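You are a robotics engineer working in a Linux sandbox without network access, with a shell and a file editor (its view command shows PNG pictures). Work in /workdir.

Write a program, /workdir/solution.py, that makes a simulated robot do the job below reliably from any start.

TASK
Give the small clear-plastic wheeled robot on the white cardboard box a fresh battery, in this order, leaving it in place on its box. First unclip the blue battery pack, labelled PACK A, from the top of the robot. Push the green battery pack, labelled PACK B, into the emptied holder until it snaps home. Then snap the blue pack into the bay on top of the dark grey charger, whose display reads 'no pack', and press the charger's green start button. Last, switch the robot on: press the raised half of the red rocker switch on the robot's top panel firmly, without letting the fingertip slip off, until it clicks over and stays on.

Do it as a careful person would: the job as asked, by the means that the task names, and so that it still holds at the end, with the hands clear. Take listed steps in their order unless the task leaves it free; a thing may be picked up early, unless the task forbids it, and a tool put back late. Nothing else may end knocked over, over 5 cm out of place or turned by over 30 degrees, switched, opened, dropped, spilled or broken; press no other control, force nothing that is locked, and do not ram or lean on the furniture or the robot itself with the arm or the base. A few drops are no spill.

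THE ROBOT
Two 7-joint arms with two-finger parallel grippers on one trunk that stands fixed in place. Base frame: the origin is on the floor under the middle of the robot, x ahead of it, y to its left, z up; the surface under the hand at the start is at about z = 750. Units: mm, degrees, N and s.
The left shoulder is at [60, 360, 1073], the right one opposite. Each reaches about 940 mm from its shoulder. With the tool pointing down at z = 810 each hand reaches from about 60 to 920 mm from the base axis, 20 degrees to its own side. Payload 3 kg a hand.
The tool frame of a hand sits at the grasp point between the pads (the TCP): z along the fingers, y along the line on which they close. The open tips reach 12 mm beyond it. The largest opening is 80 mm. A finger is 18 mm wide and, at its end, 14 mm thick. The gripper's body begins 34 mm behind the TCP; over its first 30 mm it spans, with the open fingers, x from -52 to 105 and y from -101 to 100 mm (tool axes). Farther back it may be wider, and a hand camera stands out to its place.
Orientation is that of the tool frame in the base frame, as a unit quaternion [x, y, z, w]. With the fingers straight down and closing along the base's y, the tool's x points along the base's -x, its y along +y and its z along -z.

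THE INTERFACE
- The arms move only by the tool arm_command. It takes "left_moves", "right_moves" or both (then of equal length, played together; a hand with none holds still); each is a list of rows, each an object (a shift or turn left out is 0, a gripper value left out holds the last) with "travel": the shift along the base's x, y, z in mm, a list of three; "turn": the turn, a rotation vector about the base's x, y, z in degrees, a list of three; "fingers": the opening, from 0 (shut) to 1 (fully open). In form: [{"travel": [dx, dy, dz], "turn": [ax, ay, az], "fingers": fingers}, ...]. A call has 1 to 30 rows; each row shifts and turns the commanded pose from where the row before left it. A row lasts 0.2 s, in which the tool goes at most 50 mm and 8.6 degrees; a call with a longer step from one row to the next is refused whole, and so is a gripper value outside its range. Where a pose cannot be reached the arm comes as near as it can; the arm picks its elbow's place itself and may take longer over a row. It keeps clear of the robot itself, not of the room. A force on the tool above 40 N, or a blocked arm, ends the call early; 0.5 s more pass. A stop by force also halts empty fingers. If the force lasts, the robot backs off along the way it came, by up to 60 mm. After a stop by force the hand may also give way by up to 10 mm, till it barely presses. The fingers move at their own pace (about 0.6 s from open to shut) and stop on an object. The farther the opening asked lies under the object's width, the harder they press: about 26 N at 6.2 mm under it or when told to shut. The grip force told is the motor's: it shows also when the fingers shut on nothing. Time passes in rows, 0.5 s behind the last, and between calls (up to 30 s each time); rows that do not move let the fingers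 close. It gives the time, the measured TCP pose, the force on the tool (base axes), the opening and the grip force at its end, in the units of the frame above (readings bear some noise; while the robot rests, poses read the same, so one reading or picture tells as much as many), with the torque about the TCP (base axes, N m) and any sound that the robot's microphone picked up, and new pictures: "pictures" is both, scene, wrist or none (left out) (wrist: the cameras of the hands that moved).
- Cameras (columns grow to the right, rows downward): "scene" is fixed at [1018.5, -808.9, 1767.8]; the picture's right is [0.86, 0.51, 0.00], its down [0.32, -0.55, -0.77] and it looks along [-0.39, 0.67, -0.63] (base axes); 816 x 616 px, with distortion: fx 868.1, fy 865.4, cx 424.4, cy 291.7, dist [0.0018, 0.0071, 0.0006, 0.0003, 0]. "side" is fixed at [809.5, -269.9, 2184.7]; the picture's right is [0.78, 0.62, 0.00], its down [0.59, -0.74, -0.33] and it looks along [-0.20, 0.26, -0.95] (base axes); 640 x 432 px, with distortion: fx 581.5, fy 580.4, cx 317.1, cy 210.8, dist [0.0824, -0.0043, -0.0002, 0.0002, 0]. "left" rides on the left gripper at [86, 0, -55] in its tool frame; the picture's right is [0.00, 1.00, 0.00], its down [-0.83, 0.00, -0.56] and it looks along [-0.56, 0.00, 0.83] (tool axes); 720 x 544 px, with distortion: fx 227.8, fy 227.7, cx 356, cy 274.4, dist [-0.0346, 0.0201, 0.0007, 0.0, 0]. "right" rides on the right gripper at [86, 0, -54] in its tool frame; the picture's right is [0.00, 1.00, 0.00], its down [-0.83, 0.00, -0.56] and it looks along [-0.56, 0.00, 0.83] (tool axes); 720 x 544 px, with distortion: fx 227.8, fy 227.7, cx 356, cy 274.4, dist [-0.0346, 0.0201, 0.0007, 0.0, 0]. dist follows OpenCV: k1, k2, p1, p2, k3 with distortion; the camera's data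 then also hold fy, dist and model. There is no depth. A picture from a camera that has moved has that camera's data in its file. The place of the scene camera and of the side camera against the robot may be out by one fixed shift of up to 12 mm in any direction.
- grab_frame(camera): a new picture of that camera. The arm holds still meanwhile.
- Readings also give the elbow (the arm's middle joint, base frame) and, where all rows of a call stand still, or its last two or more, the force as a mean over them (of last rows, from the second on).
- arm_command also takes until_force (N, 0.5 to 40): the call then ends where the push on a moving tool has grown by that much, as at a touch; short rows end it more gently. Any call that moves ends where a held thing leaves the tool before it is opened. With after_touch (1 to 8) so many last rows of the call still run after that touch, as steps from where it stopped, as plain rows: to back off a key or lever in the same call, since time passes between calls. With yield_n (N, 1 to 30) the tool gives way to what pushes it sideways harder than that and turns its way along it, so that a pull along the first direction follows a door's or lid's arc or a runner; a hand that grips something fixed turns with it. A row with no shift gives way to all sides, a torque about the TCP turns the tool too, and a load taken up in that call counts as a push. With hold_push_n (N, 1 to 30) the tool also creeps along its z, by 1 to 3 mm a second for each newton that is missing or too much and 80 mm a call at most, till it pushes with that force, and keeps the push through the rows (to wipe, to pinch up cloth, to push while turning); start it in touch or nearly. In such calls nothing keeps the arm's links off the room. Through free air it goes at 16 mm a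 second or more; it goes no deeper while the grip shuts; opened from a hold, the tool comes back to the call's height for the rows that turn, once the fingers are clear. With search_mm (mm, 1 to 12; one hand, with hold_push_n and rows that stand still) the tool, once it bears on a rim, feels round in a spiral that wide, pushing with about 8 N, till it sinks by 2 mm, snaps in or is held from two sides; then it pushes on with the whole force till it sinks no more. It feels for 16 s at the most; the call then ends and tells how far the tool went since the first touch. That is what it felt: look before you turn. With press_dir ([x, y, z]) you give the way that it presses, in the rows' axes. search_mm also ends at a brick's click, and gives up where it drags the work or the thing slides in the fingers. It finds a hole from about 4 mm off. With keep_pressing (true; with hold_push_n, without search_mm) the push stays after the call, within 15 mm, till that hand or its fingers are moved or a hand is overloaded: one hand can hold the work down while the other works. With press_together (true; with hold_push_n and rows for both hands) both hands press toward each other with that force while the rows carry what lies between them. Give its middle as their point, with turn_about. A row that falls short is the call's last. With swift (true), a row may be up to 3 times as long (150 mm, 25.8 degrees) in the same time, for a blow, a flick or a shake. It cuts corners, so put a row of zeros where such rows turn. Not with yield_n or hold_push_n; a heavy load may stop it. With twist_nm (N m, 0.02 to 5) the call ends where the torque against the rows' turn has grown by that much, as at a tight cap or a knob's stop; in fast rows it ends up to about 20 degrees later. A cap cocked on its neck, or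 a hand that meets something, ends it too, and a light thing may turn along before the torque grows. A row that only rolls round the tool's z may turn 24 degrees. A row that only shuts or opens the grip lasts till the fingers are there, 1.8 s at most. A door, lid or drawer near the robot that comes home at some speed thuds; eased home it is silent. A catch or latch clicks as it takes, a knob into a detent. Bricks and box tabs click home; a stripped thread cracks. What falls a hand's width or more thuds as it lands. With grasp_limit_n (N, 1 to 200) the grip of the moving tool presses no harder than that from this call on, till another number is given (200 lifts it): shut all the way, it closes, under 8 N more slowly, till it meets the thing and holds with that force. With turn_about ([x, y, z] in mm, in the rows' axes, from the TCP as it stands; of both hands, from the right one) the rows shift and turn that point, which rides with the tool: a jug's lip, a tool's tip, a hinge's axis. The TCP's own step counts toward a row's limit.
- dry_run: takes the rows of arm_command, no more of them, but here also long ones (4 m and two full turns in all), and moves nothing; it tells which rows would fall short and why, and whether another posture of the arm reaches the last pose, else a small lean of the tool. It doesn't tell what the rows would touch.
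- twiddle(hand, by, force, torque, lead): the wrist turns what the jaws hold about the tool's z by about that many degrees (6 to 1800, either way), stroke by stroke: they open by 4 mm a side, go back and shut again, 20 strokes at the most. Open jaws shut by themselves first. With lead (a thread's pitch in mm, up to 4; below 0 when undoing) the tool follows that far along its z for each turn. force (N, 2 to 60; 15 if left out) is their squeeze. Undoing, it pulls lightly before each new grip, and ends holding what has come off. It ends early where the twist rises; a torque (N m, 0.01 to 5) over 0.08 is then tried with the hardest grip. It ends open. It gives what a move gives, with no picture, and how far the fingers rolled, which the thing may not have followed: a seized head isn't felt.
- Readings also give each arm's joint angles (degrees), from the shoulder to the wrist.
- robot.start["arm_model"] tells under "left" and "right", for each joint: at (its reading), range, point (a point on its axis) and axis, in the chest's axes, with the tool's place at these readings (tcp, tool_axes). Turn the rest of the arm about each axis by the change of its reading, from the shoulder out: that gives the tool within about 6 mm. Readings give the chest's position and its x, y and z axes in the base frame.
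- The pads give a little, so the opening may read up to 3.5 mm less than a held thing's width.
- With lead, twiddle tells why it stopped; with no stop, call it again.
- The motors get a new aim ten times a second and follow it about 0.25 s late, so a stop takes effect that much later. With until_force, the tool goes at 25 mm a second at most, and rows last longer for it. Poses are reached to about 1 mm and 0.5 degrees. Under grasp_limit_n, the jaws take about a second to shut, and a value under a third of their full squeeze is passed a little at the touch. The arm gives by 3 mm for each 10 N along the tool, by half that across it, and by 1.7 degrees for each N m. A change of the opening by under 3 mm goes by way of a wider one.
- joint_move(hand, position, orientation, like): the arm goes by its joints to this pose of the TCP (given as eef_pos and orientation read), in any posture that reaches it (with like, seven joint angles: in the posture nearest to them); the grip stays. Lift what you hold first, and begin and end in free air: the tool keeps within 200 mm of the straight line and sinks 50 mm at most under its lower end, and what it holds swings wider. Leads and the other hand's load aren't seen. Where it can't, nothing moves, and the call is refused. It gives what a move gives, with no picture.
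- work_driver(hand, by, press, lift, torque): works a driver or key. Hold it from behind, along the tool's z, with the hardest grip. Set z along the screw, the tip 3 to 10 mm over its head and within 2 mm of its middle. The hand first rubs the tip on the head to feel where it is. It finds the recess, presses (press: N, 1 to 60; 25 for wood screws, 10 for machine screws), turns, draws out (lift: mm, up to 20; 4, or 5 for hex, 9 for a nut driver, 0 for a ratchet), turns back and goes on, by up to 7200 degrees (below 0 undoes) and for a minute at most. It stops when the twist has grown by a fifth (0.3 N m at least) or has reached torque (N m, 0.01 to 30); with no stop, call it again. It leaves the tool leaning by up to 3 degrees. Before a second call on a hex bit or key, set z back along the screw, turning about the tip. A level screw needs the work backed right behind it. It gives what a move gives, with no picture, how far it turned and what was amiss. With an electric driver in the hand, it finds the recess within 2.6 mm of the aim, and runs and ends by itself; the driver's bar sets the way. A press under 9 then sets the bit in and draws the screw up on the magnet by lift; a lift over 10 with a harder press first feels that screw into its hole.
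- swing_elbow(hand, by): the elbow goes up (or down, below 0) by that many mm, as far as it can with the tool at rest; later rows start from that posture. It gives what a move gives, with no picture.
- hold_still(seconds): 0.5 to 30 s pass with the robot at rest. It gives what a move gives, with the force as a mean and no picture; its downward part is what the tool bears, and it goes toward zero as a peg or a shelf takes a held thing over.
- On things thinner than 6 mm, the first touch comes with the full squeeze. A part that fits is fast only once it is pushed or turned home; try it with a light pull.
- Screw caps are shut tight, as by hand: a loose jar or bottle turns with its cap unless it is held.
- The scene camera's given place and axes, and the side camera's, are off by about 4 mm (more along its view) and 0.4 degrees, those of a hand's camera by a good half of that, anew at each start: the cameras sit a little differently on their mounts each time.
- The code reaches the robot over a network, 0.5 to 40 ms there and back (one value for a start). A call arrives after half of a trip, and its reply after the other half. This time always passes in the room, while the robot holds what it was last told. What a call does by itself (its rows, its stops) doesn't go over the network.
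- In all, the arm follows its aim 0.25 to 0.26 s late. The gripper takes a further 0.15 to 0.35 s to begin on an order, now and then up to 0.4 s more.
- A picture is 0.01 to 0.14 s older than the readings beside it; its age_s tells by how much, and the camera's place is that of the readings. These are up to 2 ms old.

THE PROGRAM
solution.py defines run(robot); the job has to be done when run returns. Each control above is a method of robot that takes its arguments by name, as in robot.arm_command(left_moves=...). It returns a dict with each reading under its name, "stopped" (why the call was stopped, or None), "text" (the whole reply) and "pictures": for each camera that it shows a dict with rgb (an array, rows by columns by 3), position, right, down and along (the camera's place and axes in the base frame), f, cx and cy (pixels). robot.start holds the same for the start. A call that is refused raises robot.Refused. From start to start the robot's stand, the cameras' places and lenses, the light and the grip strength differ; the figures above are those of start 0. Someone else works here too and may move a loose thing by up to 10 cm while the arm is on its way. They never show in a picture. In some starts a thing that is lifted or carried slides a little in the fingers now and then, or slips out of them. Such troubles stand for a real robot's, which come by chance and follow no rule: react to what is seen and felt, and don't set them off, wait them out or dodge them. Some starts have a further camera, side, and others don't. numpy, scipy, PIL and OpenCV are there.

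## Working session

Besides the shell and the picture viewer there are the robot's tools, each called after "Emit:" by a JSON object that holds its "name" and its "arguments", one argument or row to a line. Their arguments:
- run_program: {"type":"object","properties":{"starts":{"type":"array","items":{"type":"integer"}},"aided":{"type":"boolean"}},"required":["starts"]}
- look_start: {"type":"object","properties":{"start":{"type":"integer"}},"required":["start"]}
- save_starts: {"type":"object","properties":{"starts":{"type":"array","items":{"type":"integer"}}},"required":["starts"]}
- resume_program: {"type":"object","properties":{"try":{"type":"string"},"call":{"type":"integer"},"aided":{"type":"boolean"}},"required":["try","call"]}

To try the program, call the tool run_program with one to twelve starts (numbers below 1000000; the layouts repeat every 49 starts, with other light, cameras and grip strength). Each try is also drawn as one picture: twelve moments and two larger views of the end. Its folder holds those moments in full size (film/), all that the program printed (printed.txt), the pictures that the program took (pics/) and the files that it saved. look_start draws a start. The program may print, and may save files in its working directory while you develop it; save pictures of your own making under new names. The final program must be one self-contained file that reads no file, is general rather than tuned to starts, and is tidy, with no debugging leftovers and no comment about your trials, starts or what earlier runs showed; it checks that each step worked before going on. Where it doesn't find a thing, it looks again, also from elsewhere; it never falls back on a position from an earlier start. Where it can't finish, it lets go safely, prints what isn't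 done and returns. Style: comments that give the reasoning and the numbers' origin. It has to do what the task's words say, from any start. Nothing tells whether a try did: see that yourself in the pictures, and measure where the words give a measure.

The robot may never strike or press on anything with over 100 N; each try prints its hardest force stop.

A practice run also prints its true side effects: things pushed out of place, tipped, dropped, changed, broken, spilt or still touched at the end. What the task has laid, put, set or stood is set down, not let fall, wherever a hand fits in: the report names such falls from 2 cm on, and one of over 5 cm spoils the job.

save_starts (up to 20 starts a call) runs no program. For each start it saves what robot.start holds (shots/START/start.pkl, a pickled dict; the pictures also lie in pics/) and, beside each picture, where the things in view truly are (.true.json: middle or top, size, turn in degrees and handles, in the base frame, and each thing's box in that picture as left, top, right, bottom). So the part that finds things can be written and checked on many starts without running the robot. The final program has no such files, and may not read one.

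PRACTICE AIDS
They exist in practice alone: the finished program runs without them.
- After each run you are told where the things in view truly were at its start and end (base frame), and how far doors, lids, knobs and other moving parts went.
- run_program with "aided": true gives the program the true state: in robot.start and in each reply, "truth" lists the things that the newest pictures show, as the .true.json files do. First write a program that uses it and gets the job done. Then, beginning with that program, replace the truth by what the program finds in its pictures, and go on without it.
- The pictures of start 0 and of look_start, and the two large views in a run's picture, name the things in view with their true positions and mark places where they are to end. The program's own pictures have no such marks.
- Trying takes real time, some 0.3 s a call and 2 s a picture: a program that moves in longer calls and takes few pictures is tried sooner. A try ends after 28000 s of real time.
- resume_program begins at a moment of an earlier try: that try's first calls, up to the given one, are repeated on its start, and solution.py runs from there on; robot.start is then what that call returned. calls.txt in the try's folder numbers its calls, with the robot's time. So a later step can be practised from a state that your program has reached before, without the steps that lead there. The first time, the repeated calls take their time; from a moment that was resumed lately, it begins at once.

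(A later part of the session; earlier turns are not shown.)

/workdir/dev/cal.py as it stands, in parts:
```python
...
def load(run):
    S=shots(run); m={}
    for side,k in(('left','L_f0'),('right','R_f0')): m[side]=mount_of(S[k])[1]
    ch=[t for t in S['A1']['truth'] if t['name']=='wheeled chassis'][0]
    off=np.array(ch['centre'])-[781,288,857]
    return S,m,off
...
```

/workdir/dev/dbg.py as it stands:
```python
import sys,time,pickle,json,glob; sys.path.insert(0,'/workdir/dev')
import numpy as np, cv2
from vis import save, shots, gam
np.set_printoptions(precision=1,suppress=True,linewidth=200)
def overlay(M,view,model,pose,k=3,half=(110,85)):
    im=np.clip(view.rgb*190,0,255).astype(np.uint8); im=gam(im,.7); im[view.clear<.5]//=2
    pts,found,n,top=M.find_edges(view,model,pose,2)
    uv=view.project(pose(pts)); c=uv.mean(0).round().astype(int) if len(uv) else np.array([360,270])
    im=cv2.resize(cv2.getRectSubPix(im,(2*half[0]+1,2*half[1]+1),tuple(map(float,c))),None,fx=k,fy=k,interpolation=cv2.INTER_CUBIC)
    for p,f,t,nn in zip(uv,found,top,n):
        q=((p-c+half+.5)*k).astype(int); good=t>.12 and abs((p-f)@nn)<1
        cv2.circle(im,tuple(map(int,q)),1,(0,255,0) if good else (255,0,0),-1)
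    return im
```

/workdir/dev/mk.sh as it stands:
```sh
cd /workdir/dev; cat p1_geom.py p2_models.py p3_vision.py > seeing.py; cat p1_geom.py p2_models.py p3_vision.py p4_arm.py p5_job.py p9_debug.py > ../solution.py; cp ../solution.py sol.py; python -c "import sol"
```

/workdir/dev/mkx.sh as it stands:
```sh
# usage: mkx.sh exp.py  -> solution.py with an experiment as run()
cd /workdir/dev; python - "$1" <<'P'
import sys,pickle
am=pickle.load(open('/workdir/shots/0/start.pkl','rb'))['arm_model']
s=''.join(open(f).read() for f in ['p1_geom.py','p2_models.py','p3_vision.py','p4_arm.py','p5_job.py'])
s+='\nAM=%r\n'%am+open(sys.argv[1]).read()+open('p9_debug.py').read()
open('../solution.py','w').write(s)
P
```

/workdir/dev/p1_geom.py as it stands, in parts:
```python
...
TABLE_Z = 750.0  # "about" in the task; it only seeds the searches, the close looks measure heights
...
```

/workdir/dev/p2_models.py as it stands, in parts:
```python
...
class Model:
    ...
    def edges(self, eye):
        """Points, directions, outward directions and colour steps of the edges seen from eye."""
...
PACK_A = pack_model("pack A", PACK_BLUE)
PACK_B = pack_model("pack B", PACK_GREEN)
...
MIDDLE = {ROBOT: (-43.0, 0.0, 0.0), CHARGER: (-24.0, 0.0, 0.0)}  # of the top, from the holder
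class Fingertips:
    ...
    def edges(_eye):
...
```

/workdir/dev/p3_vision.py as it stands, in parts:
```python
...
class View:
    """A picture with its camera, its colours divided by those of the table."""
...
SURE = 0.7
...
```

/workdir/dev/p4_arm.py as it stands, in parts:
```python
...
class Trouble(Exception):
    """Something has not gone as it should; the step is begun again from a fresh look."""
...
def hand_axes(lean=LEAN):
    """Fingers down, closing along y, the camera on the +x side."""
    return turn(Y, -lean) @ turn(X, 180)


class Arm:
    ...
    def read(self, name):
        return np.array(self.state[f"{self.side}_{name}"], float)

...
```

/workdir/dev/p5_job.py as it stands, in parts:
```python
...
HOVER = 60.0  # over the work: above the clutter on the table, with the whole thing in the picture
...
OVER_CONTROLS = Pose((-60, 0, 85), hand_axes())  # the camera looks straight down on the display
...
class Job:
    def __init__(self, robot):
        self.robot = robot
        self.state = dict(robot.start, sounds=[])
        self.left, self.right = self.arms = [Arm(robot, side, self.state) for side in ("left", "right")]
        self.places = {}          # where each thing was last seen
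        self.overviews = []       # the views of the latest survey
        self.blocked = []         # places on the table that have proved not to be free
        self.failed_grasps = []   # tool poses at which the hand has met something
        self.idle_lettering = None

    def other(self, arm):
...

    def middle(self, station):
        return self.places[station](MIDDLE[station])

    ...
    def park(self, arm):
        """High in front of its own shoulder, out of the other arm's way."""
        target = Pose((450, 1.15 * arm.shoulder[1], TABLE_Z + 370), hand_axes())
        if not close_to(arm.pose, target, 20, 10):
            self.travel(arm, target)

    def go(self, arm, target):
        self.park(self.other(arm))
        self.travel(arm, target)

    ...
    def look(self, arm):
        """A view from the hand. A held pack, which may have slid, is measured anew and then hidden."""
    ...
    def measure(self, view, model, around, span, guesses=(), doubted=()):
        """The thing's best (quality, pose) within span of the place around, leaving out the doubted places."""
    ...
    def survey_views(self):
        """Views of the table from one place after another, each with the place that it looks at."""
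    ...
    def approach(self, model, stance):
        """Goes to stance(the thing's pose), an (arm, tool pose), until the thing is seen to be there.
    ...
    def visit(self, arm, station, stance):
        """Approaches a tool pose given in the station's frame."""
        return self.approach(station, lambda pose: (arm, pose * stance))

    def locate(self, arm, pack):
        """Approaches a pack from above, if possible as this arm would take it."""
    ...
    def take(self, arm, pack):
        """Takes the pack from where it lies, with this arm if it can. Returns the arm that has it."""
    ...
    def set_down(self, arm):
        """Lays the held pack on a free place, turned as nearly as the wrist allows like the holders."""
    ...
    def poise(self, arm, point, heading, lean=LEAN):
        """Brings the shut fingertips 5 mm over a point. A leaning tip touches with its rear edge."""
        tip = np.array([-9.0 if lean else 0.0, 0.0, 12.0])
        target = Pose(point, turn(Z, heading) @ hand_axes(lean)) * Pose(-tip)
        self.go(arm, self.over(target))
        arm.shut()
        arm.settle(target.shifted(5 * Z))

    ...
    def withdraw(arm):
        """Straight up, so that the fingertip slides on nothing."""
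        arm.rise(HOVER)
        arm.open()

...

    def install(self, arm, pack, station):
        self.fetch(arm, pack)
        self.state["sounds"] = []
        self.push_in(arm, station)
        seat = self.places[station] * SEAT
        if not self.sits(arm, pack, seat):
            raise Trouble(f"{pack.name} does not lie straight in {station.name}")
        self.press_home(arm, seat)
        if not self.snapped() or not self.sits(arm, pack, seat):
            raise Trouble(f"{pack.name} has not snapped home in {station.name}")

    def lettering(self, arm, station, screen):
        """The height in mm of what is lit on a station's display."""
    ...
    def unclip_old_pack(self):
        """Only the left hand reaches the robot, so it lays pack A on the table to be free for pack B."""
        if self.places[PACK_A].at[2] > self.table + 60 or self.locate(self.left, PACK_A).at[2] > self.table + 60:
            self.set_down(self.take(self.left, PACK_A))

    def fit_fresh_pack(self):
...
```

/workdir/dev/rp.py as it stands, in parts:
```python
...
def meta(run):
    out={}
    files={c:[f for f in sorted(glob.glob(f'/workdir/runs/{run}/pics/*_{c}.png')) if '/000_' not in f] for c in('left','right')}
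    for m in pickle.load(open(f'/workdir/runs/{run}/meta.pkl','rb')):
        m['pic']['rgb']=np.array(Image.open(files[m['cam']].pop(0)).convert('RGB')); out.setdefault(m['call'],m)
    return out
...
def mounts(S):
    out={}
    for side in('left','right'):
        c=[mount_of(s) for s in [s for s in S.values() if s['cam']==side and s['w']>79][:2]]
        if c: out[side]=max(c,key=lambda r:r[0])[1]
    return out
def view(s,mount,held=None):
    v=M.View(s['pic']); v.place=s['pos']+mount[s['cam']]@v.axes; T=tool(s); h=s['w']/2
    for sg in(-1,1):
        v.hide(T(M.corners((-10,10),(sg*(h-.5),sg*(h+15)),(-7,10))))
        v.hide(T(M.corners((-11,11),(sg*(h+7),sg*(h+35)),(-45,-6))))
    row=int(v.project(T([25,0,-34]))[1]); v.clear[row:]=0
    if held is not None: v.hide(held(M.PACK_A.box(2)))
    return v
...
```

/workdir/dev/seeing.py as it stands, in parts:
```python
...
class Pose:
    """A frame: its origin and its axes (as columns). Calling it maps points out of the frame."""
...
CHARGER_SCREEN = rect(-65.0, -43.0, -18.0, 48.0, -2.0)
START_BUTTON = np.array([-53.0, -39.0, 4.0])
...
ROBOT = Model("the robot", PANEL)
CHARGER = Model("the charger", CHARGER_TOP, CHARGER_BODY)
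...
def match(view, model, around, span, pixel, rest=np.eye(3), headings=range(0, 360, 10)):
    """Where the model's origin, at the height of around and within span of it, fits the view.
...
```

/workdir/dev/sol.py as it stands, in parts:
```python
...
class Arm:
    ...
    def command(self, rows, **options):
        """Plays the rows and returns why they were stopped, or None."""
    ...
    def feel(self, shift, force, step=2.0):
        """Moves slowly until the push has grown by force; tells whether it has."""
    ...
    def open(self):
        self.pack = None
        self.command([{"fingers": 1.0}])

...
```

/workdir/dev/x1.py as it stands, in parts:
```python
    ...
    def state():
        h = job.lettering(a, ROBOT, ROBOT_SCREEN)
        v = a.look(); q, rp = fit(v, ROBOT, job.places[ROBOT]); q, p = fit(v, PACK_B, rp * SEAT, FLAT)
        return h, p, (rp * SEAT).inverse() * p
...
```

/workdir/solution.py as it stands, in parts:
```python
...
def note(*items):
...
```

```bash
cd /workdir/runs; grep -l -E "after_touch|variant|hold_push" */solution.py | cut -d_ -f1 | uniq | tr '\n' ' '; for r in 015* 017* 018* 021* 022*; do echo "== $r"; head -c 1500 $r/printed.txt; done
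```

```text
010 011 012 013 015 016 017 018 019 020 021 022 023 024 025 026 027 028 029 030 031 032 033 034 == 015_start101
26 s1 d6 | 1+0 1+0 2+0 2+0 1+0 3+0 1+0 1+0
26 s1 d4 | 3+0 2+0 2+0 1+0 1+0 2+0 2+0 1+0
0 s1 d6 | 2+0 2+0 1+0 1+0 1+0 1+0 1+0 1+0
0 s1 d4 | 1+0 3+0 1+0 1+0 1+0 3+0 2+0 1+0
0 s2 d5 | 1+0 2+0 1+0 1+0 1+0 2+0 1+0 3+1!measured one
0 s.5 d6 | 4+0 4+0 2+0 1+0 1+0 1+0 3+0 2+0
0 hold6 | 1+0(-1.6,6) 1+0(-1.4,7) 1+0(-1.5,6) 1+0 1+0 1+0 1+0 1+0
0 hold6keep | 1+0(-1.6,7) 1+0(-1.7,6) 1+0(-1.7,6) 1+0 1+0 1+0 1+0 1+0
0 until8 | 1+0(-1.2,2) 1+0(-1.3,2) 1+0(-1.3,1) 1+0 2+0 1+0 1+0 2+0
== 017_start110
h6 | 0/1/1(0.0,-1.6,7) 0/1/1(0.0,-1.7,6) 0/1/1(0.0,-1.7,7) 0/1/1(0.0,-1.6,7) 0/1/1(0.0,-1.7,5) 0/1/1(0.0,-1.6,6) 0/2/2(0.0,-1.6,6)
h4 | 0/1/1(0.0,-1.6,4) 0/1/1(0.0,-1.4,4) 0/1/1(0.0,-1.4,3) 0/1/1(0.0,-1.6,4) 0/1/1(0.0,-1.6,6) 0/1/1(0.0,-1.6,4) 0/1/1(0.0,-1.4,4)
h10 | 0/2/2(0.0,-1.6,9) 0/4/7(0.0,-1.0,2)!measured one 0/3/3(0.0,-1.6,1)!measured one 0/2/2(0.0,-1.5,11) 0/1/1(0.0,-1.6,9) 0/4/5(0.0,-1.6,2)!measured one 0/2/2(0.0,-1.7,10)
f1+h6 | 0/1/1(0.1,-1.4,6) 0/1/1(0.5,-1.7,6) 0/1/1(0.4,-1.6,8) 0/1/1(0.5,-1.7,6) 0/1/1(0.4,-1.8,7) 0/4/4(0.4,-1.4,7) 0/1/1(0.7,-1.6,7)
f1+h10 | 0/1/1(0.1,-1.7,11) 0/1/1(0.4,-1.7,11) 0/2/2(0.5,-1.7,11) 0/1/1(0.5,-1.8,11) 0/1/1(0.5,-1.8,10) 0/1/1(0.6,-1.5,9) 0/2/2(0.4,-1.0,1)!measured one
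h6 n3 | 0/1/1(0.0,-1.6,5) 0/1/1(0.0,-1.6,5) 0/2/2(0.0,-1.4,2)!measured one 0/1/1(0.0,-1.6,3) 0/1/1(0.0,-1.7,1) 0/1/1(0.0,-1.6,2) 0/0/0(0.0,0.3,1)
== 018_start110
h4 | 011(-1.4,5) 011(-1.7,4) 011(-1.5,5) 011(-1.5,3) 033(-1.8,5) 011(-1.6,5) 011(-1.7,3) 011(-1.5,3) 011(-1.7,5) 022(-1.5,3) 011(-1.6,5) 022(-1.6,5)
h3.5 | 022(-1.3,4) 011(-1.7,4) 022(-1.4,4) 011(-1.5,4) 011(-1.6,2) 011(-1.4,2) 011(-1.5,3) 011(-1.3,3) 011(-1.6,5) 011(-1.6,4) 011(-1.6,5) 011(-1.7,5)
h3 | 011(-1.3,3) 011(-1.3,3) 022(-1.7,4) 011(-1.6,5) 011(-1.4,2) 011(-1.4,3) 011(-1.5,2) 011(-1.7,3) 011(-1.3,3) 011(-1.6,1) 011(-1.4,2) 011(-1.7,2)
f1+h4 | 011(-1.8,4) 011(-1.5,2) 011(-1.5,4) 011(-1.8,5) 011(-1.5,4) 011(-1.8,4) 011(-1.6,4) 011(-1.5,3) 011(-1.5,4) 011(-1.6,4) 011(-1.4,4) 011(-1.5,2)
f1+h3.5 | 011(-1.6,5) 011(-1.5,3) 011(-1.6,2) 011(-1.7,6) 011(-1.4,4) 011(-1.7,5) 011(-1.5,4) 011(-1.6,2) 011(-1.5,3) 011(-1.4,3) 011(-1.5,3) 011(-1.5,3)
f1+h3 | 011(-1.5,3) 011(-1.6,3) 011(-1.5,3) 011(-1.6,4) 011(-1.5,3) 011(-1.5,5) 011(-1.6,2) 011(-1.5,2) 011(-1.4,3) 011(-1.5,3) 011(-1.6,5) 011(-1.6,3)
h4 | 022(-1.7,5) 011(-1.5,3) 011(-1.3,3) 011(-1.6,3) 011(-1.6,5) 011(-1.4,3) 011(-1.3,3) 011(-1.6,3) 022(-1.5,3) 011(-1.5,3) 011(-1.8,5) 011(-1.7,6)
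== 021_start4
left 0 -72 ['26.0:00 d76', '0.0:00 d98', '42.0:00 d70', '-22.0:00 d115']
left 0 108 ['26.0:00 d72', '0.0:00 d47', '42.0:00 d95', '-22.0:00 d32']
left 2 -162 ['26.0:00 d55', '0.0:00 d50', '42.0:00 d54', '-22.0:00 d49']
left 2 18 ['26.0:01 d56', '0.0:00 d53', '42.0:11 d50', '-22.0:00 d49']
right 0 -72 ['26.0:00 d76', '0.0:00 d98', '42.0:00 d70', '-22.0:00 d115']
right 0 108 ['26.0:00 d72', '0.0:00 d47', '42.0:00 d95', '-22.0:00 d32']
right 2 -162 ['26.0:00 d55', '0.0:00 d50', '42.0:00 d54', '-22.0:00 d49']
right 2 18 ['26.0:00 d56', '0.0:00 d53', '42.0:00 d50', '-22.0:00 d49']
every row is in reach
== 022_start110
1.6 10110111011101011111 touch [0.1 0.4 0.7] end [-1.1 -0.7 -0.4] [[0.4, -0.5], [0.3, -0.4], [0.6, -0.6], [0.6, -0.7]]
2.0 11111111111111111111 touch [0.1 0.5 0.7] end [-1.5 -1.1 -0.7] []
2.4 11111111111111111111 touch [0.1 0.4 0.7] end [-1.7 -1.5 -1.3] []
2.8 11111111111111111111 touch [0.1 0.4 0.7] end [-1.8 -1.5 -1.3] []
3.7 21111111111111111111 touch [-0.2  0.4  0.7] end [-1.8 -1.5 -1.3] [[0.1, -1.5]]
```

View /workdir/runs/034_start24003/film.png

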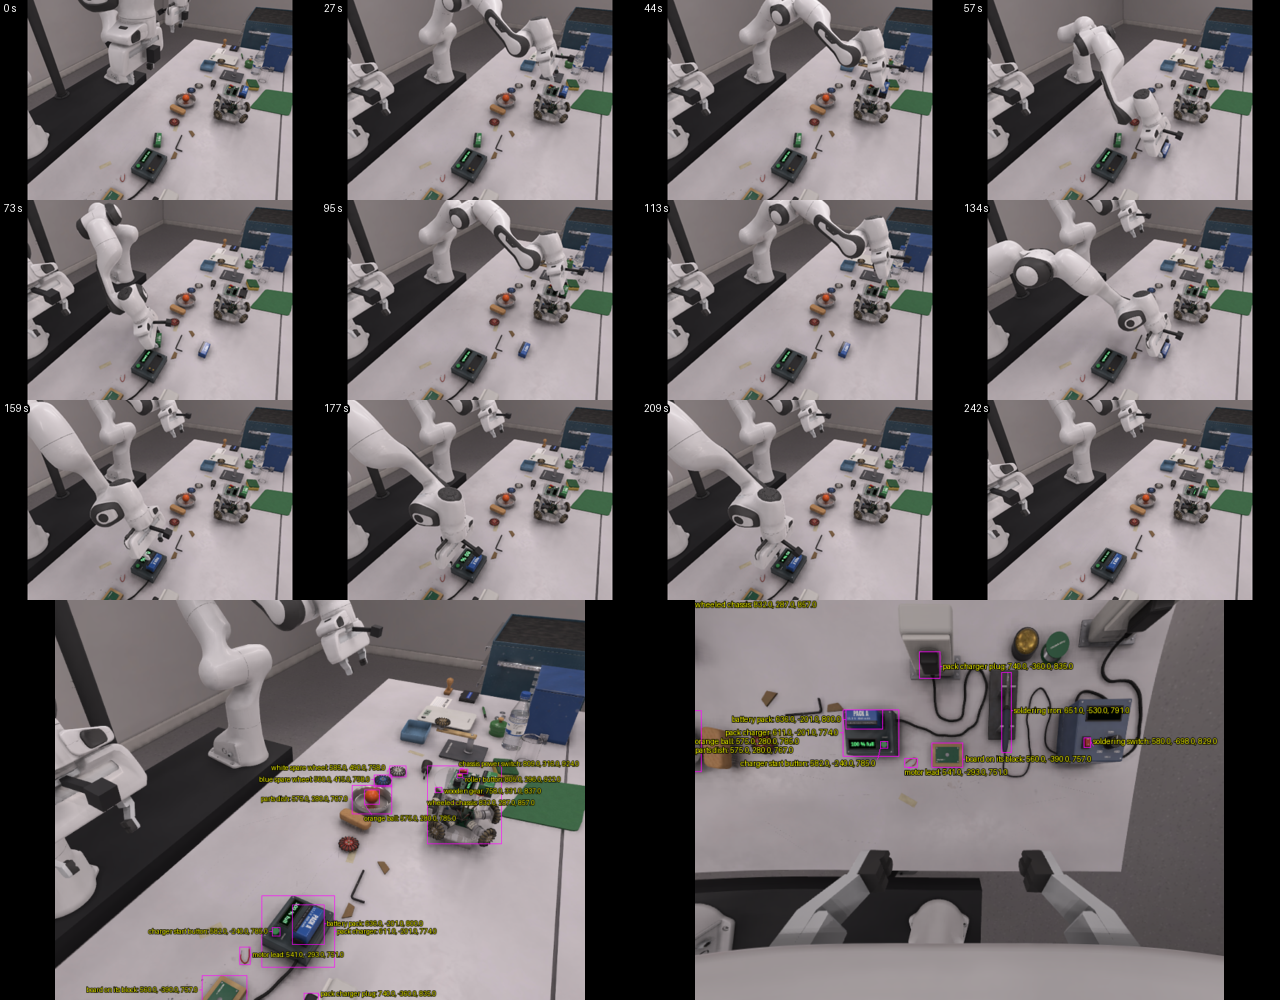

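```bash
cd /workdir/runs; sed -n '/^AM=/,/^def note/p' 022_start110/solution.py | tail -n +2 | cut -c1-220 | head -50
```

```text
def run(robot):
    robot.start.setdefault("arm_model", AM)
    job = Job(robot); a = job.right
    button = np.array([633.0, -239.0, 791.0])
    def T(z): return {"travel": [0, 0, z]}
    rng = np.random.default_rng(1)
    for force in (1.6, 2.0, 2.4, 2.8, 3.7):
        out = []
        for h in np.linspace(4, 6, 20):
            touch = Pose(button + 12 * Z + rng.normal(0, .6, 3) * [1, 1, 0], hand_axes(0))
            a.settle(touch.shifted(h * Z)); job.state["sounds"] = []
            a.feel(-9 * Z, 1.0, step=0.5); z0 = a.pose.at[2] - touch.at[2]
            s = a.command([T(0)] * 8, hold_push_n=force); z = a.pose.at[2] - touch.at[2]
            a.rise(12)
            out.append((len(job.state['sounds']), z0, z))
        o = np.array(out)
        print(force, "".join(str(int(n)) for n in o[:, 0]), "touch", np.percentile(o[:, 1], [0, 50, 100]).round(1), "end", np.percentile(o[:, 2], [0, 50, 100]).round(1), o[o[:, 0] != 1][:4, 1:].round(1).tolist())


def note(*items):
```

```bash
cd /workdir/dev; cat > x5.py <<'E'
def run(robot):
    robot.start.setdefault("arm_model", AM)
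    job = Job(robot); a = job.right
    job.park = lambda arm: None
    job.places = {CHARGER: Pose((635.5, -200.6, 787)), ROBOT: Pose((874, 282, 917))}
    robot.hold_still(seconds=10)
    def T(z): return {"travel": [0, 0, z]}
    out = [job.lettering(a, CHARGER, CHARGER_SCREEN)]
    for k in range(5):
        job.state["sounds"] = []
        job.poise(a, job.places[CHARGER](START_BUTTON), job.places[CHARGER].heading, lean=0.0)
        a.feel(-9 * Z, force=1.0, step=0.5)
        a.command([T(0)] * 8, hold_push_n=3.3)
        job.withdraw(a)
        out.append((len(job.state["sounds"]), job.lettering(a, CHARGER, CHARGER_SCREEN)))
    print(out)
E
sh mkx.sh x5.py
```

```text
(no output)
```

Emit:
{"name": "resume_program", "arguments": {
  "try": "034_start24003",
  "call": 139
}}

```text
start 24003: the program ran to its end; ended at 317 s after 61 calls; force stops 0; side effects: none; picture: runs/035_start24003/film.png
truly, at the start (base frame, mm): wheeled chassis middle [831.0, 288.0, 857.0], turned -90.0 degrees; pack charger middle [612.0, -200.0, 774.0], turned -90.0 degrees; charger start button middle [583.0, -239.0, 785.0], slid to -0.0 (shut 0.0, open 2.0); chassis power switch middle [808.0, 316.0, 924.0], turned to -12.0 degrees (shut -12.0, open 12.0); orange ball middle [575.0, 280.0, 785.0], turned -90.0 degrees; roller button middle [804.0, 296.0, 922.0], slid to -0.0 (shut 0.0, open 2.0); kick button middle [804.0, 276.0, 922.0], slid to -0.0 (shut 0.0, open 2.0); speed dial middle [807.0, 250.0, 928.0], turned to 0.0 degrees (shut 0.0, open 270.0); pack charger plug middle [740.0, -360.0, 835.0], turned -90.0 degrees; parts dish middle [575.0, 280.0, 767.0], turned -90.0 degrees; blue spare wheel middle [560.0, 415.0, 758.0], turned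 -90.0 degrees; wooden gear middle [758.0, 331.0, 837.0], turned to 0.0 degrees (shut 0.0, open 360.0); zero button middle [836.0, 312.0, 922.0], slid to -0.0 (shut 0.0, open 2.0); wheel brush middle [570.0, 175.0, 767.0], turned -10.0 degrees
truly, at the end (base frame, mm): wheeled chassis middle [832.0, 288.0, 857.0], turned -90.0 degrees; pack charger middle [612.0, -200.0, 774.0], turned -90.0 degrees; charger start button middle [582.0, -239.0, 785.0], slid to -0.0 (shut 0.0, open 2.0); chassis power switch middle [809.0, 316.0, 924.0], turned to -12.0 degrees (shut -12.0, open 12.0); battery pack middle [636.0, -200.0, 800.0], turned -90.0 degrees; motor lead middle [541.0, -293.0, 751.0], turned -65.0 degrees; wood offcut middle [681.0, -103.0, 751.0], turned -90.0 degrees; board on its block middle [560.0, -390.0, 757.0], turned -90.0 degrees; pack charger plug middle [740.0, -360.0, 835.0], turned -90.0 degrees; hex key middle [680.0, -20.0, 752.0], turned -85.0 degrees; pack charger cord middle [678.0, -405.0, 756.0]; red spare wheel middle [590.0, 90.0, 758.0], turned -90.0 degrees; wood offcut middle [703.0, 60.0, 751.0], turned -50.0 degrees; soldering iron middle [651.0, -530.0, 791.0], turned 0.0 degrees; iron rest middle [682.0, -530.0, 776.0], turned -90.0 degrees; blue spare wheel middle [560.0, 415.0, 758.0], turned -90.0 degrees
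truly, parts that move: charger start button slides from 0 (shut) to 2 (open) mm: -0 at the start, -0 to 2 on the way, -0 at the end; chassis power switch turns from -12 (shut) to 12 (open) degrees: -12 at the start, -12 to -12 on the way, -12 at the end; roller button slides from 0 (shut) to 2 (open) mm: -0 at the start, -0 to -0 on the way, -0 at the end; kick button slides from 0 (shut) to 2 (open) mm: -0 at the start, -0 to -0 on the way, -0 at the end; speed dial turns from 0 (shut) to 270 (open) degrees: 0 at the start, 0 to 0 on the way, 0 at the end; wooden gear turns from 0 (shut) to 360 (open) degrees: 0 at the start, 0 to 0 on the way, 0 at the end; zero button slides from 0 (shut) to 2 (open) mm: -0 at the start, -0 to -0 on the way, -0 at the end; soldering switch turns from -12 (shut) to 12 (open) degrees: -12 at the start, -12 to -12 on the way, -12 at the end
[np.float64(15.75), (1, np.float64(12.5)), (1, np.float64(9.0)), (1, np.float64(9.0)), (1, np.float64(8.5)), (1, np.float64(8.75))]
```

```bash
cd /workdir/runs; python - <<'E'
import glob,re,collections,numpy as np
Q=collections.defaultdict(list)
for f in sorted(glob.glob('0*/log.txt')):
    n=int(f[:3])
    if n not in (19,23,29,33,34): continue
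    k=0
    for l in open(f):
        m=re.match(r"(survey|approach) (.*?) (\d\.\d\d) ",l)
        if m and (n!=33 or 'pack' not in m.group(2)): Q[m.group(1)+' '+m.group(2)].append((float(m.group(3)),f[:-8]))
        if l.startswith('close') and n>=33: Q['close '+('robot' if float(re.findall(r"-?\d+\.\d+",l)[3])>850 else 'charger')].append((float(l.split()[1]),f[:-8])); k+=1; last='robot' if float(re.findall(r"-?\d+\.\d+",l)[3])>850 else 'charger'
        if l.startswith('seated') and n>=33: Q['seated '+last].append((float(l.split()[-1]),f[:-8]))
        if l.startswith('held') and n>=34: Q['held'].append((float(l.split()[1]),f[:-8]))
for k,v in Q.items():
    v.sort(); print(k,len(v),'median',np.median([a for a,_ in v]),v[:4])
E
grep -h -E "^centre" 034*/log.txt | wc -l;  grep -h -E "^in2" 034*/log.txt | cut -c1-60; grep -h ^close 034*/log.txt | sed -E 's/.*\] (\[.*)/\1/' | head -20
```

```text
survey the robot 249 median 0.5 [(0.15, '023_start31338'), (0.16, '023_start20457'), (0.18, '023_start47001'), (0.18, '023_start47001')]
survey the charger 42 median 0.98 [(0.89, '019_start119'), (0.91, '034_start46005'), (0.92, '019_start123'), (0.94, '033_start10')]
survey pack B 38 median 0.84 [(0.69, '029_start20457'), (0.69, '029_start20457'), (0.73, '023_start20457'), (0.77, '034_start46005')]
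approach the robot 255 median 0.95 [(0.21, '023_start1003'), (0.21, '023_start31338'), (0.21, '023_start31338'), (0.21, '023_start31338')]
approach pack A 69 median 0.83 [(0.75, '034_start13002'), (0.77, '023_start65432'), (0.78, '019_start119'), (0.79, '029_start512345')]
approach pack B 59 median 0.98 [(0.82, '023_start31338'), (0.82, '023_start31338'), (0.88, '023_start20457'), (0.91, '023_start47001')]
approach the charger 123 median 0.9 [(0.89, '019_start113'), (0.89, '019_start113'), (0.89, '019_start114'), (0.89, '019_start114')]
close robot 16 median 0.96 [(0.92, '033_start9'), (0.92, '034_start2001'), (0.94, '033_start5'), (0.94, '033_start6')]
seated robot 26 median 0.81 [(0.79, '033_start8'), (0.79, '034_start46005'), (0.8, '033_start9'), (0.8, '034_start13002')]
close charger 16 median 0.89 [(0.88, '033_start5'), (0.88, '033_start7'), (0.88, '034_start157006'), (0.89, '033_start10')]
seated charger 26 median 0.835 [(0.76, '034_start2001'), (0.78, '034_start13002'), (0.78, '034_start2001'), (0.8, '033_start9')]
held 80 median 0.94 [(0.78, '034_start157006'), (0.78, '034_start24003'), (0.8, '034_start35004'), (0.82, '034_start13002')]
31
in2 ['snap'] [1.1, -1.0, -0.2] r[0.5, -0.6, -0.1]
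in2 ['snap'] [-0.2, -0.3, 0.6] r[0.0, -0.3, 0.2]
in2 ['snap'] [-0.1, -0.4, 0.5] r[0.2, -0.7, 0.0]
in2 ['snap'] [0.4, -0.3, 0.6] r[0.1, -0.4, -0.0]
in2 ['snap'] [1.1, -0.8, 0.6] r[-0.2, -0.5, -0.2]
in2 ['snap'] [0.7, -0.2, 1.0] r[-0.1, -0.3, 0.1]
in2 ['snap'] [0.5, -0.3, 0.1] r[0.3, -0.6, -0.1]
in2 ['snap'] [-0.6, -0.9, 0.5] r[0.1, -0.3, -0.3]
in2 ['snap'] [0.4, 0.3, -0.0] r[0.5, -0.5, -0.1]
in2 ['snap'] [0.1, -0.6, 0.6] r[0.4, -0.2, -0.1]
in2 ['snap'] [1.8, -0.1, -0.8] r[0.2, -0.6, -0.0]
in2 ['snap'] [0.6, 0.2, 0.4] r[-0.2, -0.5, -0.0]
in2 ['snap'] [-0.0, 0.1, 0.6] r[-0.0, -0.4, 0.4]
in2 ['snap'] [0.7, -0.6, 0.3] r[0.1, -0.4, 0.0]
in2 ['snap'] [0.6, 0.0, 0.3] r[0.3, -0.2, -0.4]
in2 ['snap'] [0.9, -0.7, 0.6] r[0.2, -0.4, 0.1]
in2 ['snap'] [0.2, 0.1, -0.0] r[0.0, -0.5, -0.3]
in2 ['snap'] [0.3, -0.3, 0.8] r[0.3, -0.1, -0.1]
in2 ['snap'] [-0.5, 0.2, 0.4] r[0.2, -0.6, -0.4]
in2 ['snap'] [0.6, -0.5, 0.7] r[0.4, -0.3, 0.2]
[-0.2, 0.0, 0.0] r[0.0, 0.0, -0.0]
[-0.2, -0.1, 0.0] r[0.0, 0.0, 0.1]
[0.3, -0.0, 0.0] r[0.0, 0.0, -0.1]
[-0.2, 0.3, 0.0] r[0.0, 0.0, 0.1]
[-0.2, -0.1, 0.0] r[0.0, 0.0, 0.1]
[-0.3, -0.2, 0.0] r[0.0, 0.0, 0.1]
[-0.0, 0.1, 0.0] r[0.0, 0.0, 0.1]
[-0.4, -0.1, 0.0] r[0.0, 0.0, 0.0]
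[0.0, 0.3, 0.0] r[0.0, 0.0, 0.0]
[-0.2, -0.3, 0.0] r[0.0, 0.0, -0.0]
[0.0, 0.3, 0.0] r[0.0, 0.0, 0.1]
[-0.0, 0.1, 0.0] r[0.0, 0.0, 0.1]
[-0.0, -0.2, 0.0] r[0.0, 0.0, 0.1]
[-0.7, 0.0, 0.0] r[0.0, 0.0, -0.0]
[-0.2, -0.2, 0.0] r[0.0, 0.0, 0.0]
[-0.1, 0.1, 0.0] r[0.0, 0.0, 0.0]
[-0.7, 0.7, 0.0] r[0.0, 0.0, 0.1]
[0.3, 0.1, 0.0] r[0.0, 0.0, 0.1]
[0.3, -0.1, 0.0] r[0.0, 0.0, 0.0]
[0.2, -0.2, 0.0] r[0.0, 0.0, 0.1]
```

```bash
cd /workdir/dev; sh mk.sh; grep -E "^survey|pic" ../runs/029_start20457/log.txt | head -12 | cut -c1-100; cat > t25.py <<'E'
from rp import *
import os
class R: start={'arm_model':pickle.load(open('/workdir/shots/0/start.pkl','rb'))['arm_model'],'chest position':[0,0,1073]}
for run in ['029_start20457','034_start46005','034_start379008','034_start591010','034_start480009']:
    S=meta(run); mt=mounts(S); s=list(S.values())[0]; rgb=s['pic']['rgb'].copy(); out=[]
    for sig in (0,.7,1.1,1.5):
        s['pic']['rgb']=cv2.GaussianBlur(rgb,(0,0),sig) if sig else rgb
        v=view(s,mt); job=M.Job(R); row=[]
        for m in (M.ROBOT,M.CHARGER,M.PACK_B):
            q,p=job.measure(v,m,np.array([660,150]),520); row.append('%.2f'%q)
            if q>.7: job.places[m]=p
        q2,p2=job.measure(v,M.PACK_B,np.array([660,150]),520,doubted=[p.at])
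        out.append(' '.join(row)+' %s t%d (next %.2f)'%(p.at[:2].round(),p.tilt,q2))
    print(run,' | '.join(out))
E
python t25.py
```

```text
  #3 t12.6 ['pic']
survey the robot 1.00 [872.9, 281.5, 917.0] r[0.0, 0.0, -0.3]
survey the charger 0.98 [636.0, -201.1, 787.0] r[0.0, 0.0, 0.1]
survey pack B 0.69 [575.1, -65.1, 763.0] r[0.0, 0.0, 23.9]
  #6 t39.7 ['pic']
survey pack B 0.69 [576.2, -64.9, 763.0] r[0.0, 0.0, 23.9]
  #9 t58.5 ['pic']
survey pack B 0.93 [574.7, -66.3, 763.0] r[0.0, 0.0, 23.6]
  #11 t64.3 ['pic']
  #14 t68.4 ['pic']
  #28 t83.9 ['pic']
  #34 t88.5 ['pic']
029_start20457 1.00 0.98 0.69 [575. -65.] t0 (next 0.33) | 0.99 0.98 0.75 [575. -65.] t0 (next 0.32) | 0.96 0.96 0.76 [575. -65.] t0 (next 0.33) | 0.97 0.97 0.84 [574. -65.] t0 (next 0.42)
034_start46005 1.00 0.91 0.77 [576. -62.] t0 (next 0.42) | 1.00 0.89 0.75 [576. -62.] t0 (next 0.41) | 0.99 0.92 0.79 [576. -62.] t0 (next 0.41) | 0.98 0.91 0.82 [575. -62.] t0 (next 0.42)
034_start379008 0.99 0.98 0.84 [578. -66.] t0 (next 0.43) | 1.00 0.98 0.80 [578. -66.] t0 (next 0.42) | 0.99 0.97 0.82 [578. -66.] t0 (next 0.43) | 0.97 0.96 0.85 [577. -66.] t0 (next 0.42)
034_start591010 0.99 0.97 0.81 [ 625. -115.] t0 (next 0.43) | 0.97 0.97 0.78 [ 624. -115.] t0 (next 0.44) | 0.97 0.96 0.91 [ 624. -115.] t0 (next 0.45) | 0.96 0.96 0.88 [ 624. -114.] t0 (next 0.47)
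034_start480009 0.99 0.98 0.92 [524. -67.] t0 (next 0.42) | 0.98 0.98 0.95 [524. -67.] t0 (next 0.42) | 0.97 0.98 0.94 [524. -66.] t0 (next 0.41) | 0.98 0.96 0.87 [523. -67.] t0 (next 0.44)
```

```bash
cd /workdir/dev; grep -n "def survey" -A16 p5_job.py | sed -n 1,45p; grep -n "self.left\|self.right" p5_job.py
```

```text
139:    def survey_views(self):
140-        """Views of the table from one place after another, each with the place that it looks at."""
141-        for arm, x, y in [(self.left, 600, 200), (self.right, 560, -200), (self.left, 740, 330),
142-                          (self.left, 420, 0), (self.right, 660, -50)]:
143-            self.go(arm, Pose((x, y, TABLE_Z + (420 if x < 650 else 340)), hand_axes()))
144-            view = self.look(arm)
145-            self.overviews.append(view)
146-            yield view, np.array([x + 60, y - 50])
147-        self.park(self.right)
148-        yield View(self.robot.grab_frame(camera="scene")["pictures"]["scene"]), np.array([700, 100])
149-
150:    def survey(self, models, doubted=()):
151-        missing = list(models)
152-        self.overviews = []
153-        for view, around in self.survey_views():
154-            for model in list(missing):
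155-                quality, pose = self.measure(view, model, around, 520, doubted=doubted)
156-                note("survey", model.name, quality, pose)
157-                if quality > SURE:
158-                    self.places[model] = pose
159-                    missing.remove(model)
160-            if not missing:
161-                return
162-        raise Trouble(f"{missing[0].name} is not to be seen")
163-
164-    def approach(self, model, stance):
165-        """Goes to stance(the thing's pose), an (arm, tool pose), until the thing is seen to be there.
166-
59:        self.left, self.right = self.arms = [Arm(robot, side, self.state) for side in ("left", "right")]
67:        return self.right if arm is self.left else self.left
141:        for arm, x, y in [(self.left, 600, 200), (self.right, 560, -200), (self.left, 740, 330),
142:                          (self.left, 420, 0), (self.right, 660, -50)]:
147:        self.park(self.right)
441:        self.visit(self.left, ROBOT, OVER_CONTROLS)
446:        if self.places[PACK_A].at[2] > self.table + 60 or self.locate(self.left, PACK_A).at[2] > self.table + 60:
447:            self.set_down(self.take(self.left, PACK_A))
450:        self.install(self.left, PACK_B, ROBOT)
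453:        self.install(self.right, PACK_A, CHARGER)
457:        arm = self.right
472:        arm = self.left
```

```bash
cd /workdir/dev; cp p5_job.py /tmp/p5_job.before.py; python - <<'E'
s=open('p5_job.py').read()
def rep(a,b):
    global s
    assert s.count(a)==1,(s.count(a),a)
    s=s.replace(a,b)
a=s.index("    def survey_views(self):"); b=s.index("    def approach(self")
s=s[:a]+'''    def survey_views(self):
        """Views from one place after another across the arms' reach, each with the place that it looks at.

        From 420 mm up, a hand's camera takes in most of the table; far out the arm can't hold it so high.
        """
        for arm, x, y, height in [(self.left, 600, 200, 420), (self.right, 560, -200, 420), (self.left, 740, 330, 340),
                                  (self.left, 420, 0, 420), (self.right, 660, -50, 340)]:
            self.go(arm, Pose((x, y, TABLE_Z + height), hand_axes()))
            view = self.look(arm)
            self.overviews.append(view)
            yield view, np.array([x + 60, y - 50])
        self.park(self.right)
        yield View(self.robot.grab_frame(camera="scene")["pictures"]["scene"]), np.array([700, 100])

    def survey(self, models, doubted=()):
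        """Looks over the table until all these things are found."""
        missing = {model: (0.0, None) for model in models}  # each with its likeliest (quality, pose) so far
        self.overviews = []
        for view, around in self.survey_views():
            for model in list(missing):
                quality, pose = self.measure(view, model, around, 520, doubted=doubted)
                note("survey", model.name, quality, pose)
                if quality > SURE:
                    self.places[model] = pose
                    del missing[model]
                elif quality > missing[model][0]:
                    missing[model] = quality, pose
            if not missing:
                return
        for model, (quality, pose) in missing.items():
            # A pack is small from up here, so a fair likeness will do: the close look decides.
            if model in MIDDLE or quality < 0.8 * SURE:
                raise Trouble(f"{model.name} is not to be seen")
            self.places[model] = pose

'''+s[b:]
rep('''    def middle(self, station):''','''    def arm_for(self, station):
        return min(self.arms, key=lambda arm: np.linalg.norm(self.places[station].at - arm.shoulder))

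    def middle(self, station):''')
rep("self.visit(self.left, ROBOT, OVER_CONTROLS)","self.visit(self.arm_for(ROBOT), ROBOT, OVER_CONTROLS)")
rep('''        """Only the left hand reaches the robot, so it lays pack A on the table to be free for pack B."""
        if self.places[PACK_A].at[2] > self.table + 60 or self.locate(self.left, PACK_A).at[2] > self.table + 60:
            self.set_down(self.take(self.left, PACK_A))
''','''        """Pack A waits on the table, since the hand that reaches the robot is needed for pack B."""
        arm, low = self.arm_for(ROBOT), self.table + HOVER
        if self.places[PACK_A].at[2] > low or self.locate(arm, PACK_A).at[2] > low:
            self.set_down(self.take(arm, PACK_A))
''')
rep("self.install(self.left, PACK_B, ROBOT)","self.install(PACK_B, ROBOT)")
rep("self.install(self.right, PACK_A, CHARGER)","self.install(PACK_A, CHARGER)")
rep('''    def install(self, arm, pack, station):
''','''    def install(self, pack, station):
        arm = self.arm_for(station)
''')
rep('''        arm = self.right
        height = self.lettering(arm, CHARGER, CHARGER_SCREEN)
        self.idle_lettering = self.idle_lettering or height
''','''        arm = self.arm_for(CHARGER)
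        height = self.lettering(arm, CHARGER, CHARGER_SCREEN)
        self.idle_lettering = max(self.idle_lettering, height)
''')
rep("        self.idle_lettering = None\n","        self.idle_lettering = 0.0  # its height on the charger's display while it is not charging\n")
rep('''        arm = self.left
        self.visit(arm, ROBOT''','''        arm = self.arm_for(ROBOT)
        self.visit(arm, ROBOT''')
open('p5_job.py','w').write(s)
E
cat > p0_doc.py <<'E'
"""Gives the wheeled robot a fresh battery pack, puts the old one on charge and switches the robot on.

Everything is found in the pictures of the hands' cameras: first roughly, by matching a drawing of
each thing against a view of the table from above, then closely, by fitting the drawing's edges.
Every contact is made slowly and ends at a set force. Every step is checked, by the grip's width,
by the catch's snap, by the pack's place or by a display, and is begun again from a fresh look if
it has not worked. Units are mm, degrees and N.
"""
E
cat > final.sh <<'E'
# builds the clean solution.py (no notes, no debug wrapper)
cd /workdir/dev; (cat p0_doc.py; echo; cat p1_geom.py; echo; cat p2_models.py; echo; cat p3_vision.py; echo; cat p4_arm.py; echo; cat p5_job.py) | grep -v '^ *note(' | python -c "
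import sys,re
s=sys.stdin.read()
s=re.sub(r'\n{4,}','\n\n\n',s)
s=re.sub(r'\n+(# -{20,} )',r'\n\n\n\1',s)
open('/workdir/solution.py','w').write(s.rstrip()+'\n')"
python -c "import ast;ast.parse(open('/workdir/solution.py').read())"
E
sh final.sh; wc ../solution.py; grep -n "note\|debug" ../solution.py; awk 'length>120{print FILENAME":"FNR": "length}' ../solution.py; python -m pyflakes ../solution.py 2>&1 | head; sed -n '/the job$/,$p' ../solution.py | sed -n 1,135p
```

```text
 1172  6990 57009 ../solution.py
1120:        """Lays down what is held, notes where a lost pack was last, and opens the fingers."""
../solution.py:745: 125
../solution.py:856: 121
../solution.py:886: 121
python3.13: No module named pyflakes
# ------------------------------------------------------------------------------------- the job

# The tool's pose in a pack's frame. A pack is taken by its ends, 3 mm over its top: with the pack
# home, the fingertips are then 3 mm clear of the holder's end tabs.
GRIP = Pose((-4.0, 0.0, 16.0), hand_axes())
# Other leans, to get at a pack or to roll it over. Beyond 42 and -22 the hand's body or its
# camera would come within 10 mm of the table.
LEANS = (LEAN, 0.0, 42.0, -22.0)
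# Turns of the hand against a pack's long sides, to get at it beside the robot. At 45 degrees the
# pack spans 66 of the 80 mm between the fingers, which turn it into line as they shut.
SKEWS = (0.0, 25.0, -25.0, 45.0, -45.0)
HOVER = 60.0  # over the work: above the clutter on the table, with the whole thing in the picture
# Tool poses in a station's frame. A held pack hides what lies under it and behind it.
BEFORE_SEAT = (SEAT * GRIP).shifted((-90, 0, 70))  # the whole top shows beyond the pack
NEAR_SEAT = (SEAT * GRIP).shifted((-33, 0, 38))    # the holder shows, and none of the green panel
OVER_CONTROLS = Pose((-60, 0, 85), hand_axes())  # the camera looks straight down on the display
# Points on the open fingers, the hand's flat body, its camera and the wrist, in the tool frame.
# The extents are the task's; the body's thickness and the camera's width are from the side view.
FINGERS = np.vstack([corners((-9, 9), (-54, -40, 40, 54), (12, -6)), corners((-11, 11), (-70, 70), (-30,))])
HAND = np.vstack([FINGERS, corners((-25, 25), (-100, -60, 60, 100), (-34, -100)),
                  corners((-52, 105), (-20, 20), (-34, -90)), corners((-50, 50), (-50, 0, 50), (-160,))])
ROBOT_RADIUS = 100.0  # with its wheels
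ATTEMPTS = 6


def gap(pose, other):
    """The distance in mm and the angle in degrees between two poses."""
    return np.linalg.norm(pose.at - other.at), np.linalg.norm(turn_between(pose.axes, other.axes))


def close_to(pose, other, distance, angle):
    return np.all(np.less(gap(pose, other), (distance, angle)))


def convincing(quality, pose, expected):
    """A thing that is where it was expected may show less: a pack in a holder is partly black on black."""
    return quality > 0 and quality > SURE * (0.8 if close_to(pose, expected, 6, 6) else 1.0)


def landing(grip):
    """How well a pack in this grip can be laid down, as (rank, tipping angle), and the hand's lean for that.

    Let go, a pack tips onto the face that is under its middle. Label up ranks first, then a long side up.
    """
    def outcome(lean):
        up = (hand_axes(lean) @ grip.axes)[2]
        axis = np.argmax(np.abs(up) / PACK_HALF)
        tipping = np.degrees(np.arccos(min(abs(up[axis]), 1)))
        return (1, 3, 0 if up[2] > 0 else 2)[axis], round(tipping / 10) * 10

    lean = min(np.arange(min(LEANS), max(LEANS) + 1, 4), key=lambda lean: (outcome(lean), abs(lean - LEAN)))
    return outcome(lean), lean


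class Job:
    def __init__(self, robot):
        self.robot = robot
        self.state = dict(robot.start, sounds=[])
        self.left, self.right = self.arms = [Arm(robot, side, self.state) for side in ("left", "right")]
        self.places = {}          # where each thing was last seen
        self.overviews = []       # the views of the latest survey
        self.blocked = []         # places on the table that have proved not to be free
        self.failed_grasps = []   # tool poses at which the hand has met something
        self.idle_lettering = 0.0  # its height on the charger's display while it is not charging

    def other(self, arm):
        return self.right if arm is self.left else self.left

    def arm_for(self, station):
        return min(self.arms, key=lambda arm: np.linalg.norm(self.places[station].at - arm.shoulder))

    def middle(self, station):
        return self.places[station](MIDDLE[station])

    @property
    def table(self):
        return self.places[ROBOT].at[2] - HEIGHT[ROBOT] if ROBOT in self.places else TABLE_Z

    # ------------------------------------------------------------------------ getting about

    def from_robot(self, points):
        return np.linalg.norm((points - self.middle(ROBOT))[..., :2], axis=-1) if ROBOT in self.places else 0.0

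    def aloft(self, pose):
        """The pose, raised if need be: over the clutter, and over the robot where the hand (130 mm) is near it."""
        floors = self.table + np.array([HEIGHT[ROBOT], 0]) + 2 * PACK_HALF[2] + HOVER
        floor = np.interp(self.from_robot(pose.at) - ROBOT_RADIUS, (130, 190), floors)
        return pose.shifted(max(floor - pose.at[2], 0) * Z)

    def over(self, pose):
        return self.aloft(pose.shifted(HOVER * Z))

    def travel(self, arm, target):
        """Up, across and down, never lower than is safe; what lies lower is reached by feel."""
        if not close_to(arm.pose, self.aloft(target), 8, 5):
            arm.follow([arm.pose, *map(self.aloft, arm.line(target, step=35.0, spin=8.0))])

    def park(self, arm):
        """High in front of its own shoulder, out of the other arm's way."""
        target = Pose((450, 1.15 * arm.shoulder[1], TABLE_Z + 370), hand_axes())
        if not close_to(arm.pose, target, 20, 10):
            self.travel(arm, target)

    def go(self, arm, target):
        self.park(self.other(arm))
        self.travel(arm, target)

    # ------------------------------------------------------------------------ finding things

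    def look(self, arm):
        """A view from the hand. A held pack, which may have slid, is measured anew and then hidden."""
        view = arm.look()
        if arm.pack:
            guess = arm.pose * arm.grip
            quality, pose = fit(view, arm.pack, guess, ANY_WAY, reaches=(4, 3, 2, 2))
            if quality < 0.85:
                slides = corners((-5, 0, 5), (-9, -4, 0), (-20, 0, 20))
                slid = best_fit(view, arm.pack, [guess * Pose((x, 0, z), turn(Y, pitch)) for x, z, pitch in slides], ANY_WAY)
                if slid[0] > quality + 0.08:  # of so many starting points, one may fit about as well by chance
                    quality, pose = slid
            arm.grip_seen = quality > 0.65
            if arm.grip_seen:
                arm.grip = arm.pose.inverse() * pose
            view.hide((arm.pose * arm.grip)(arm.pack.box(2.0)))
        return view

    def measure(self, view, model, around, span, guesses=(), doubted=()):
        """The thing's best (quality, pose) within span of the place around, leaving out the doubted places."""
        def wanted(pose):
            return all(np.linalg.norm((pose.at - place)[:2]) > 30 for place in doubted)

        pixel = 1.5 if span < 200 else 3.0
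        foot = np.array([*around[:2], self.table])
        if model in MIDDLE:
            poses = [pose for _, pose in match(view, model, foot + HEIGHT[model] * Z, span, pixel) if wanted(pose)]
```

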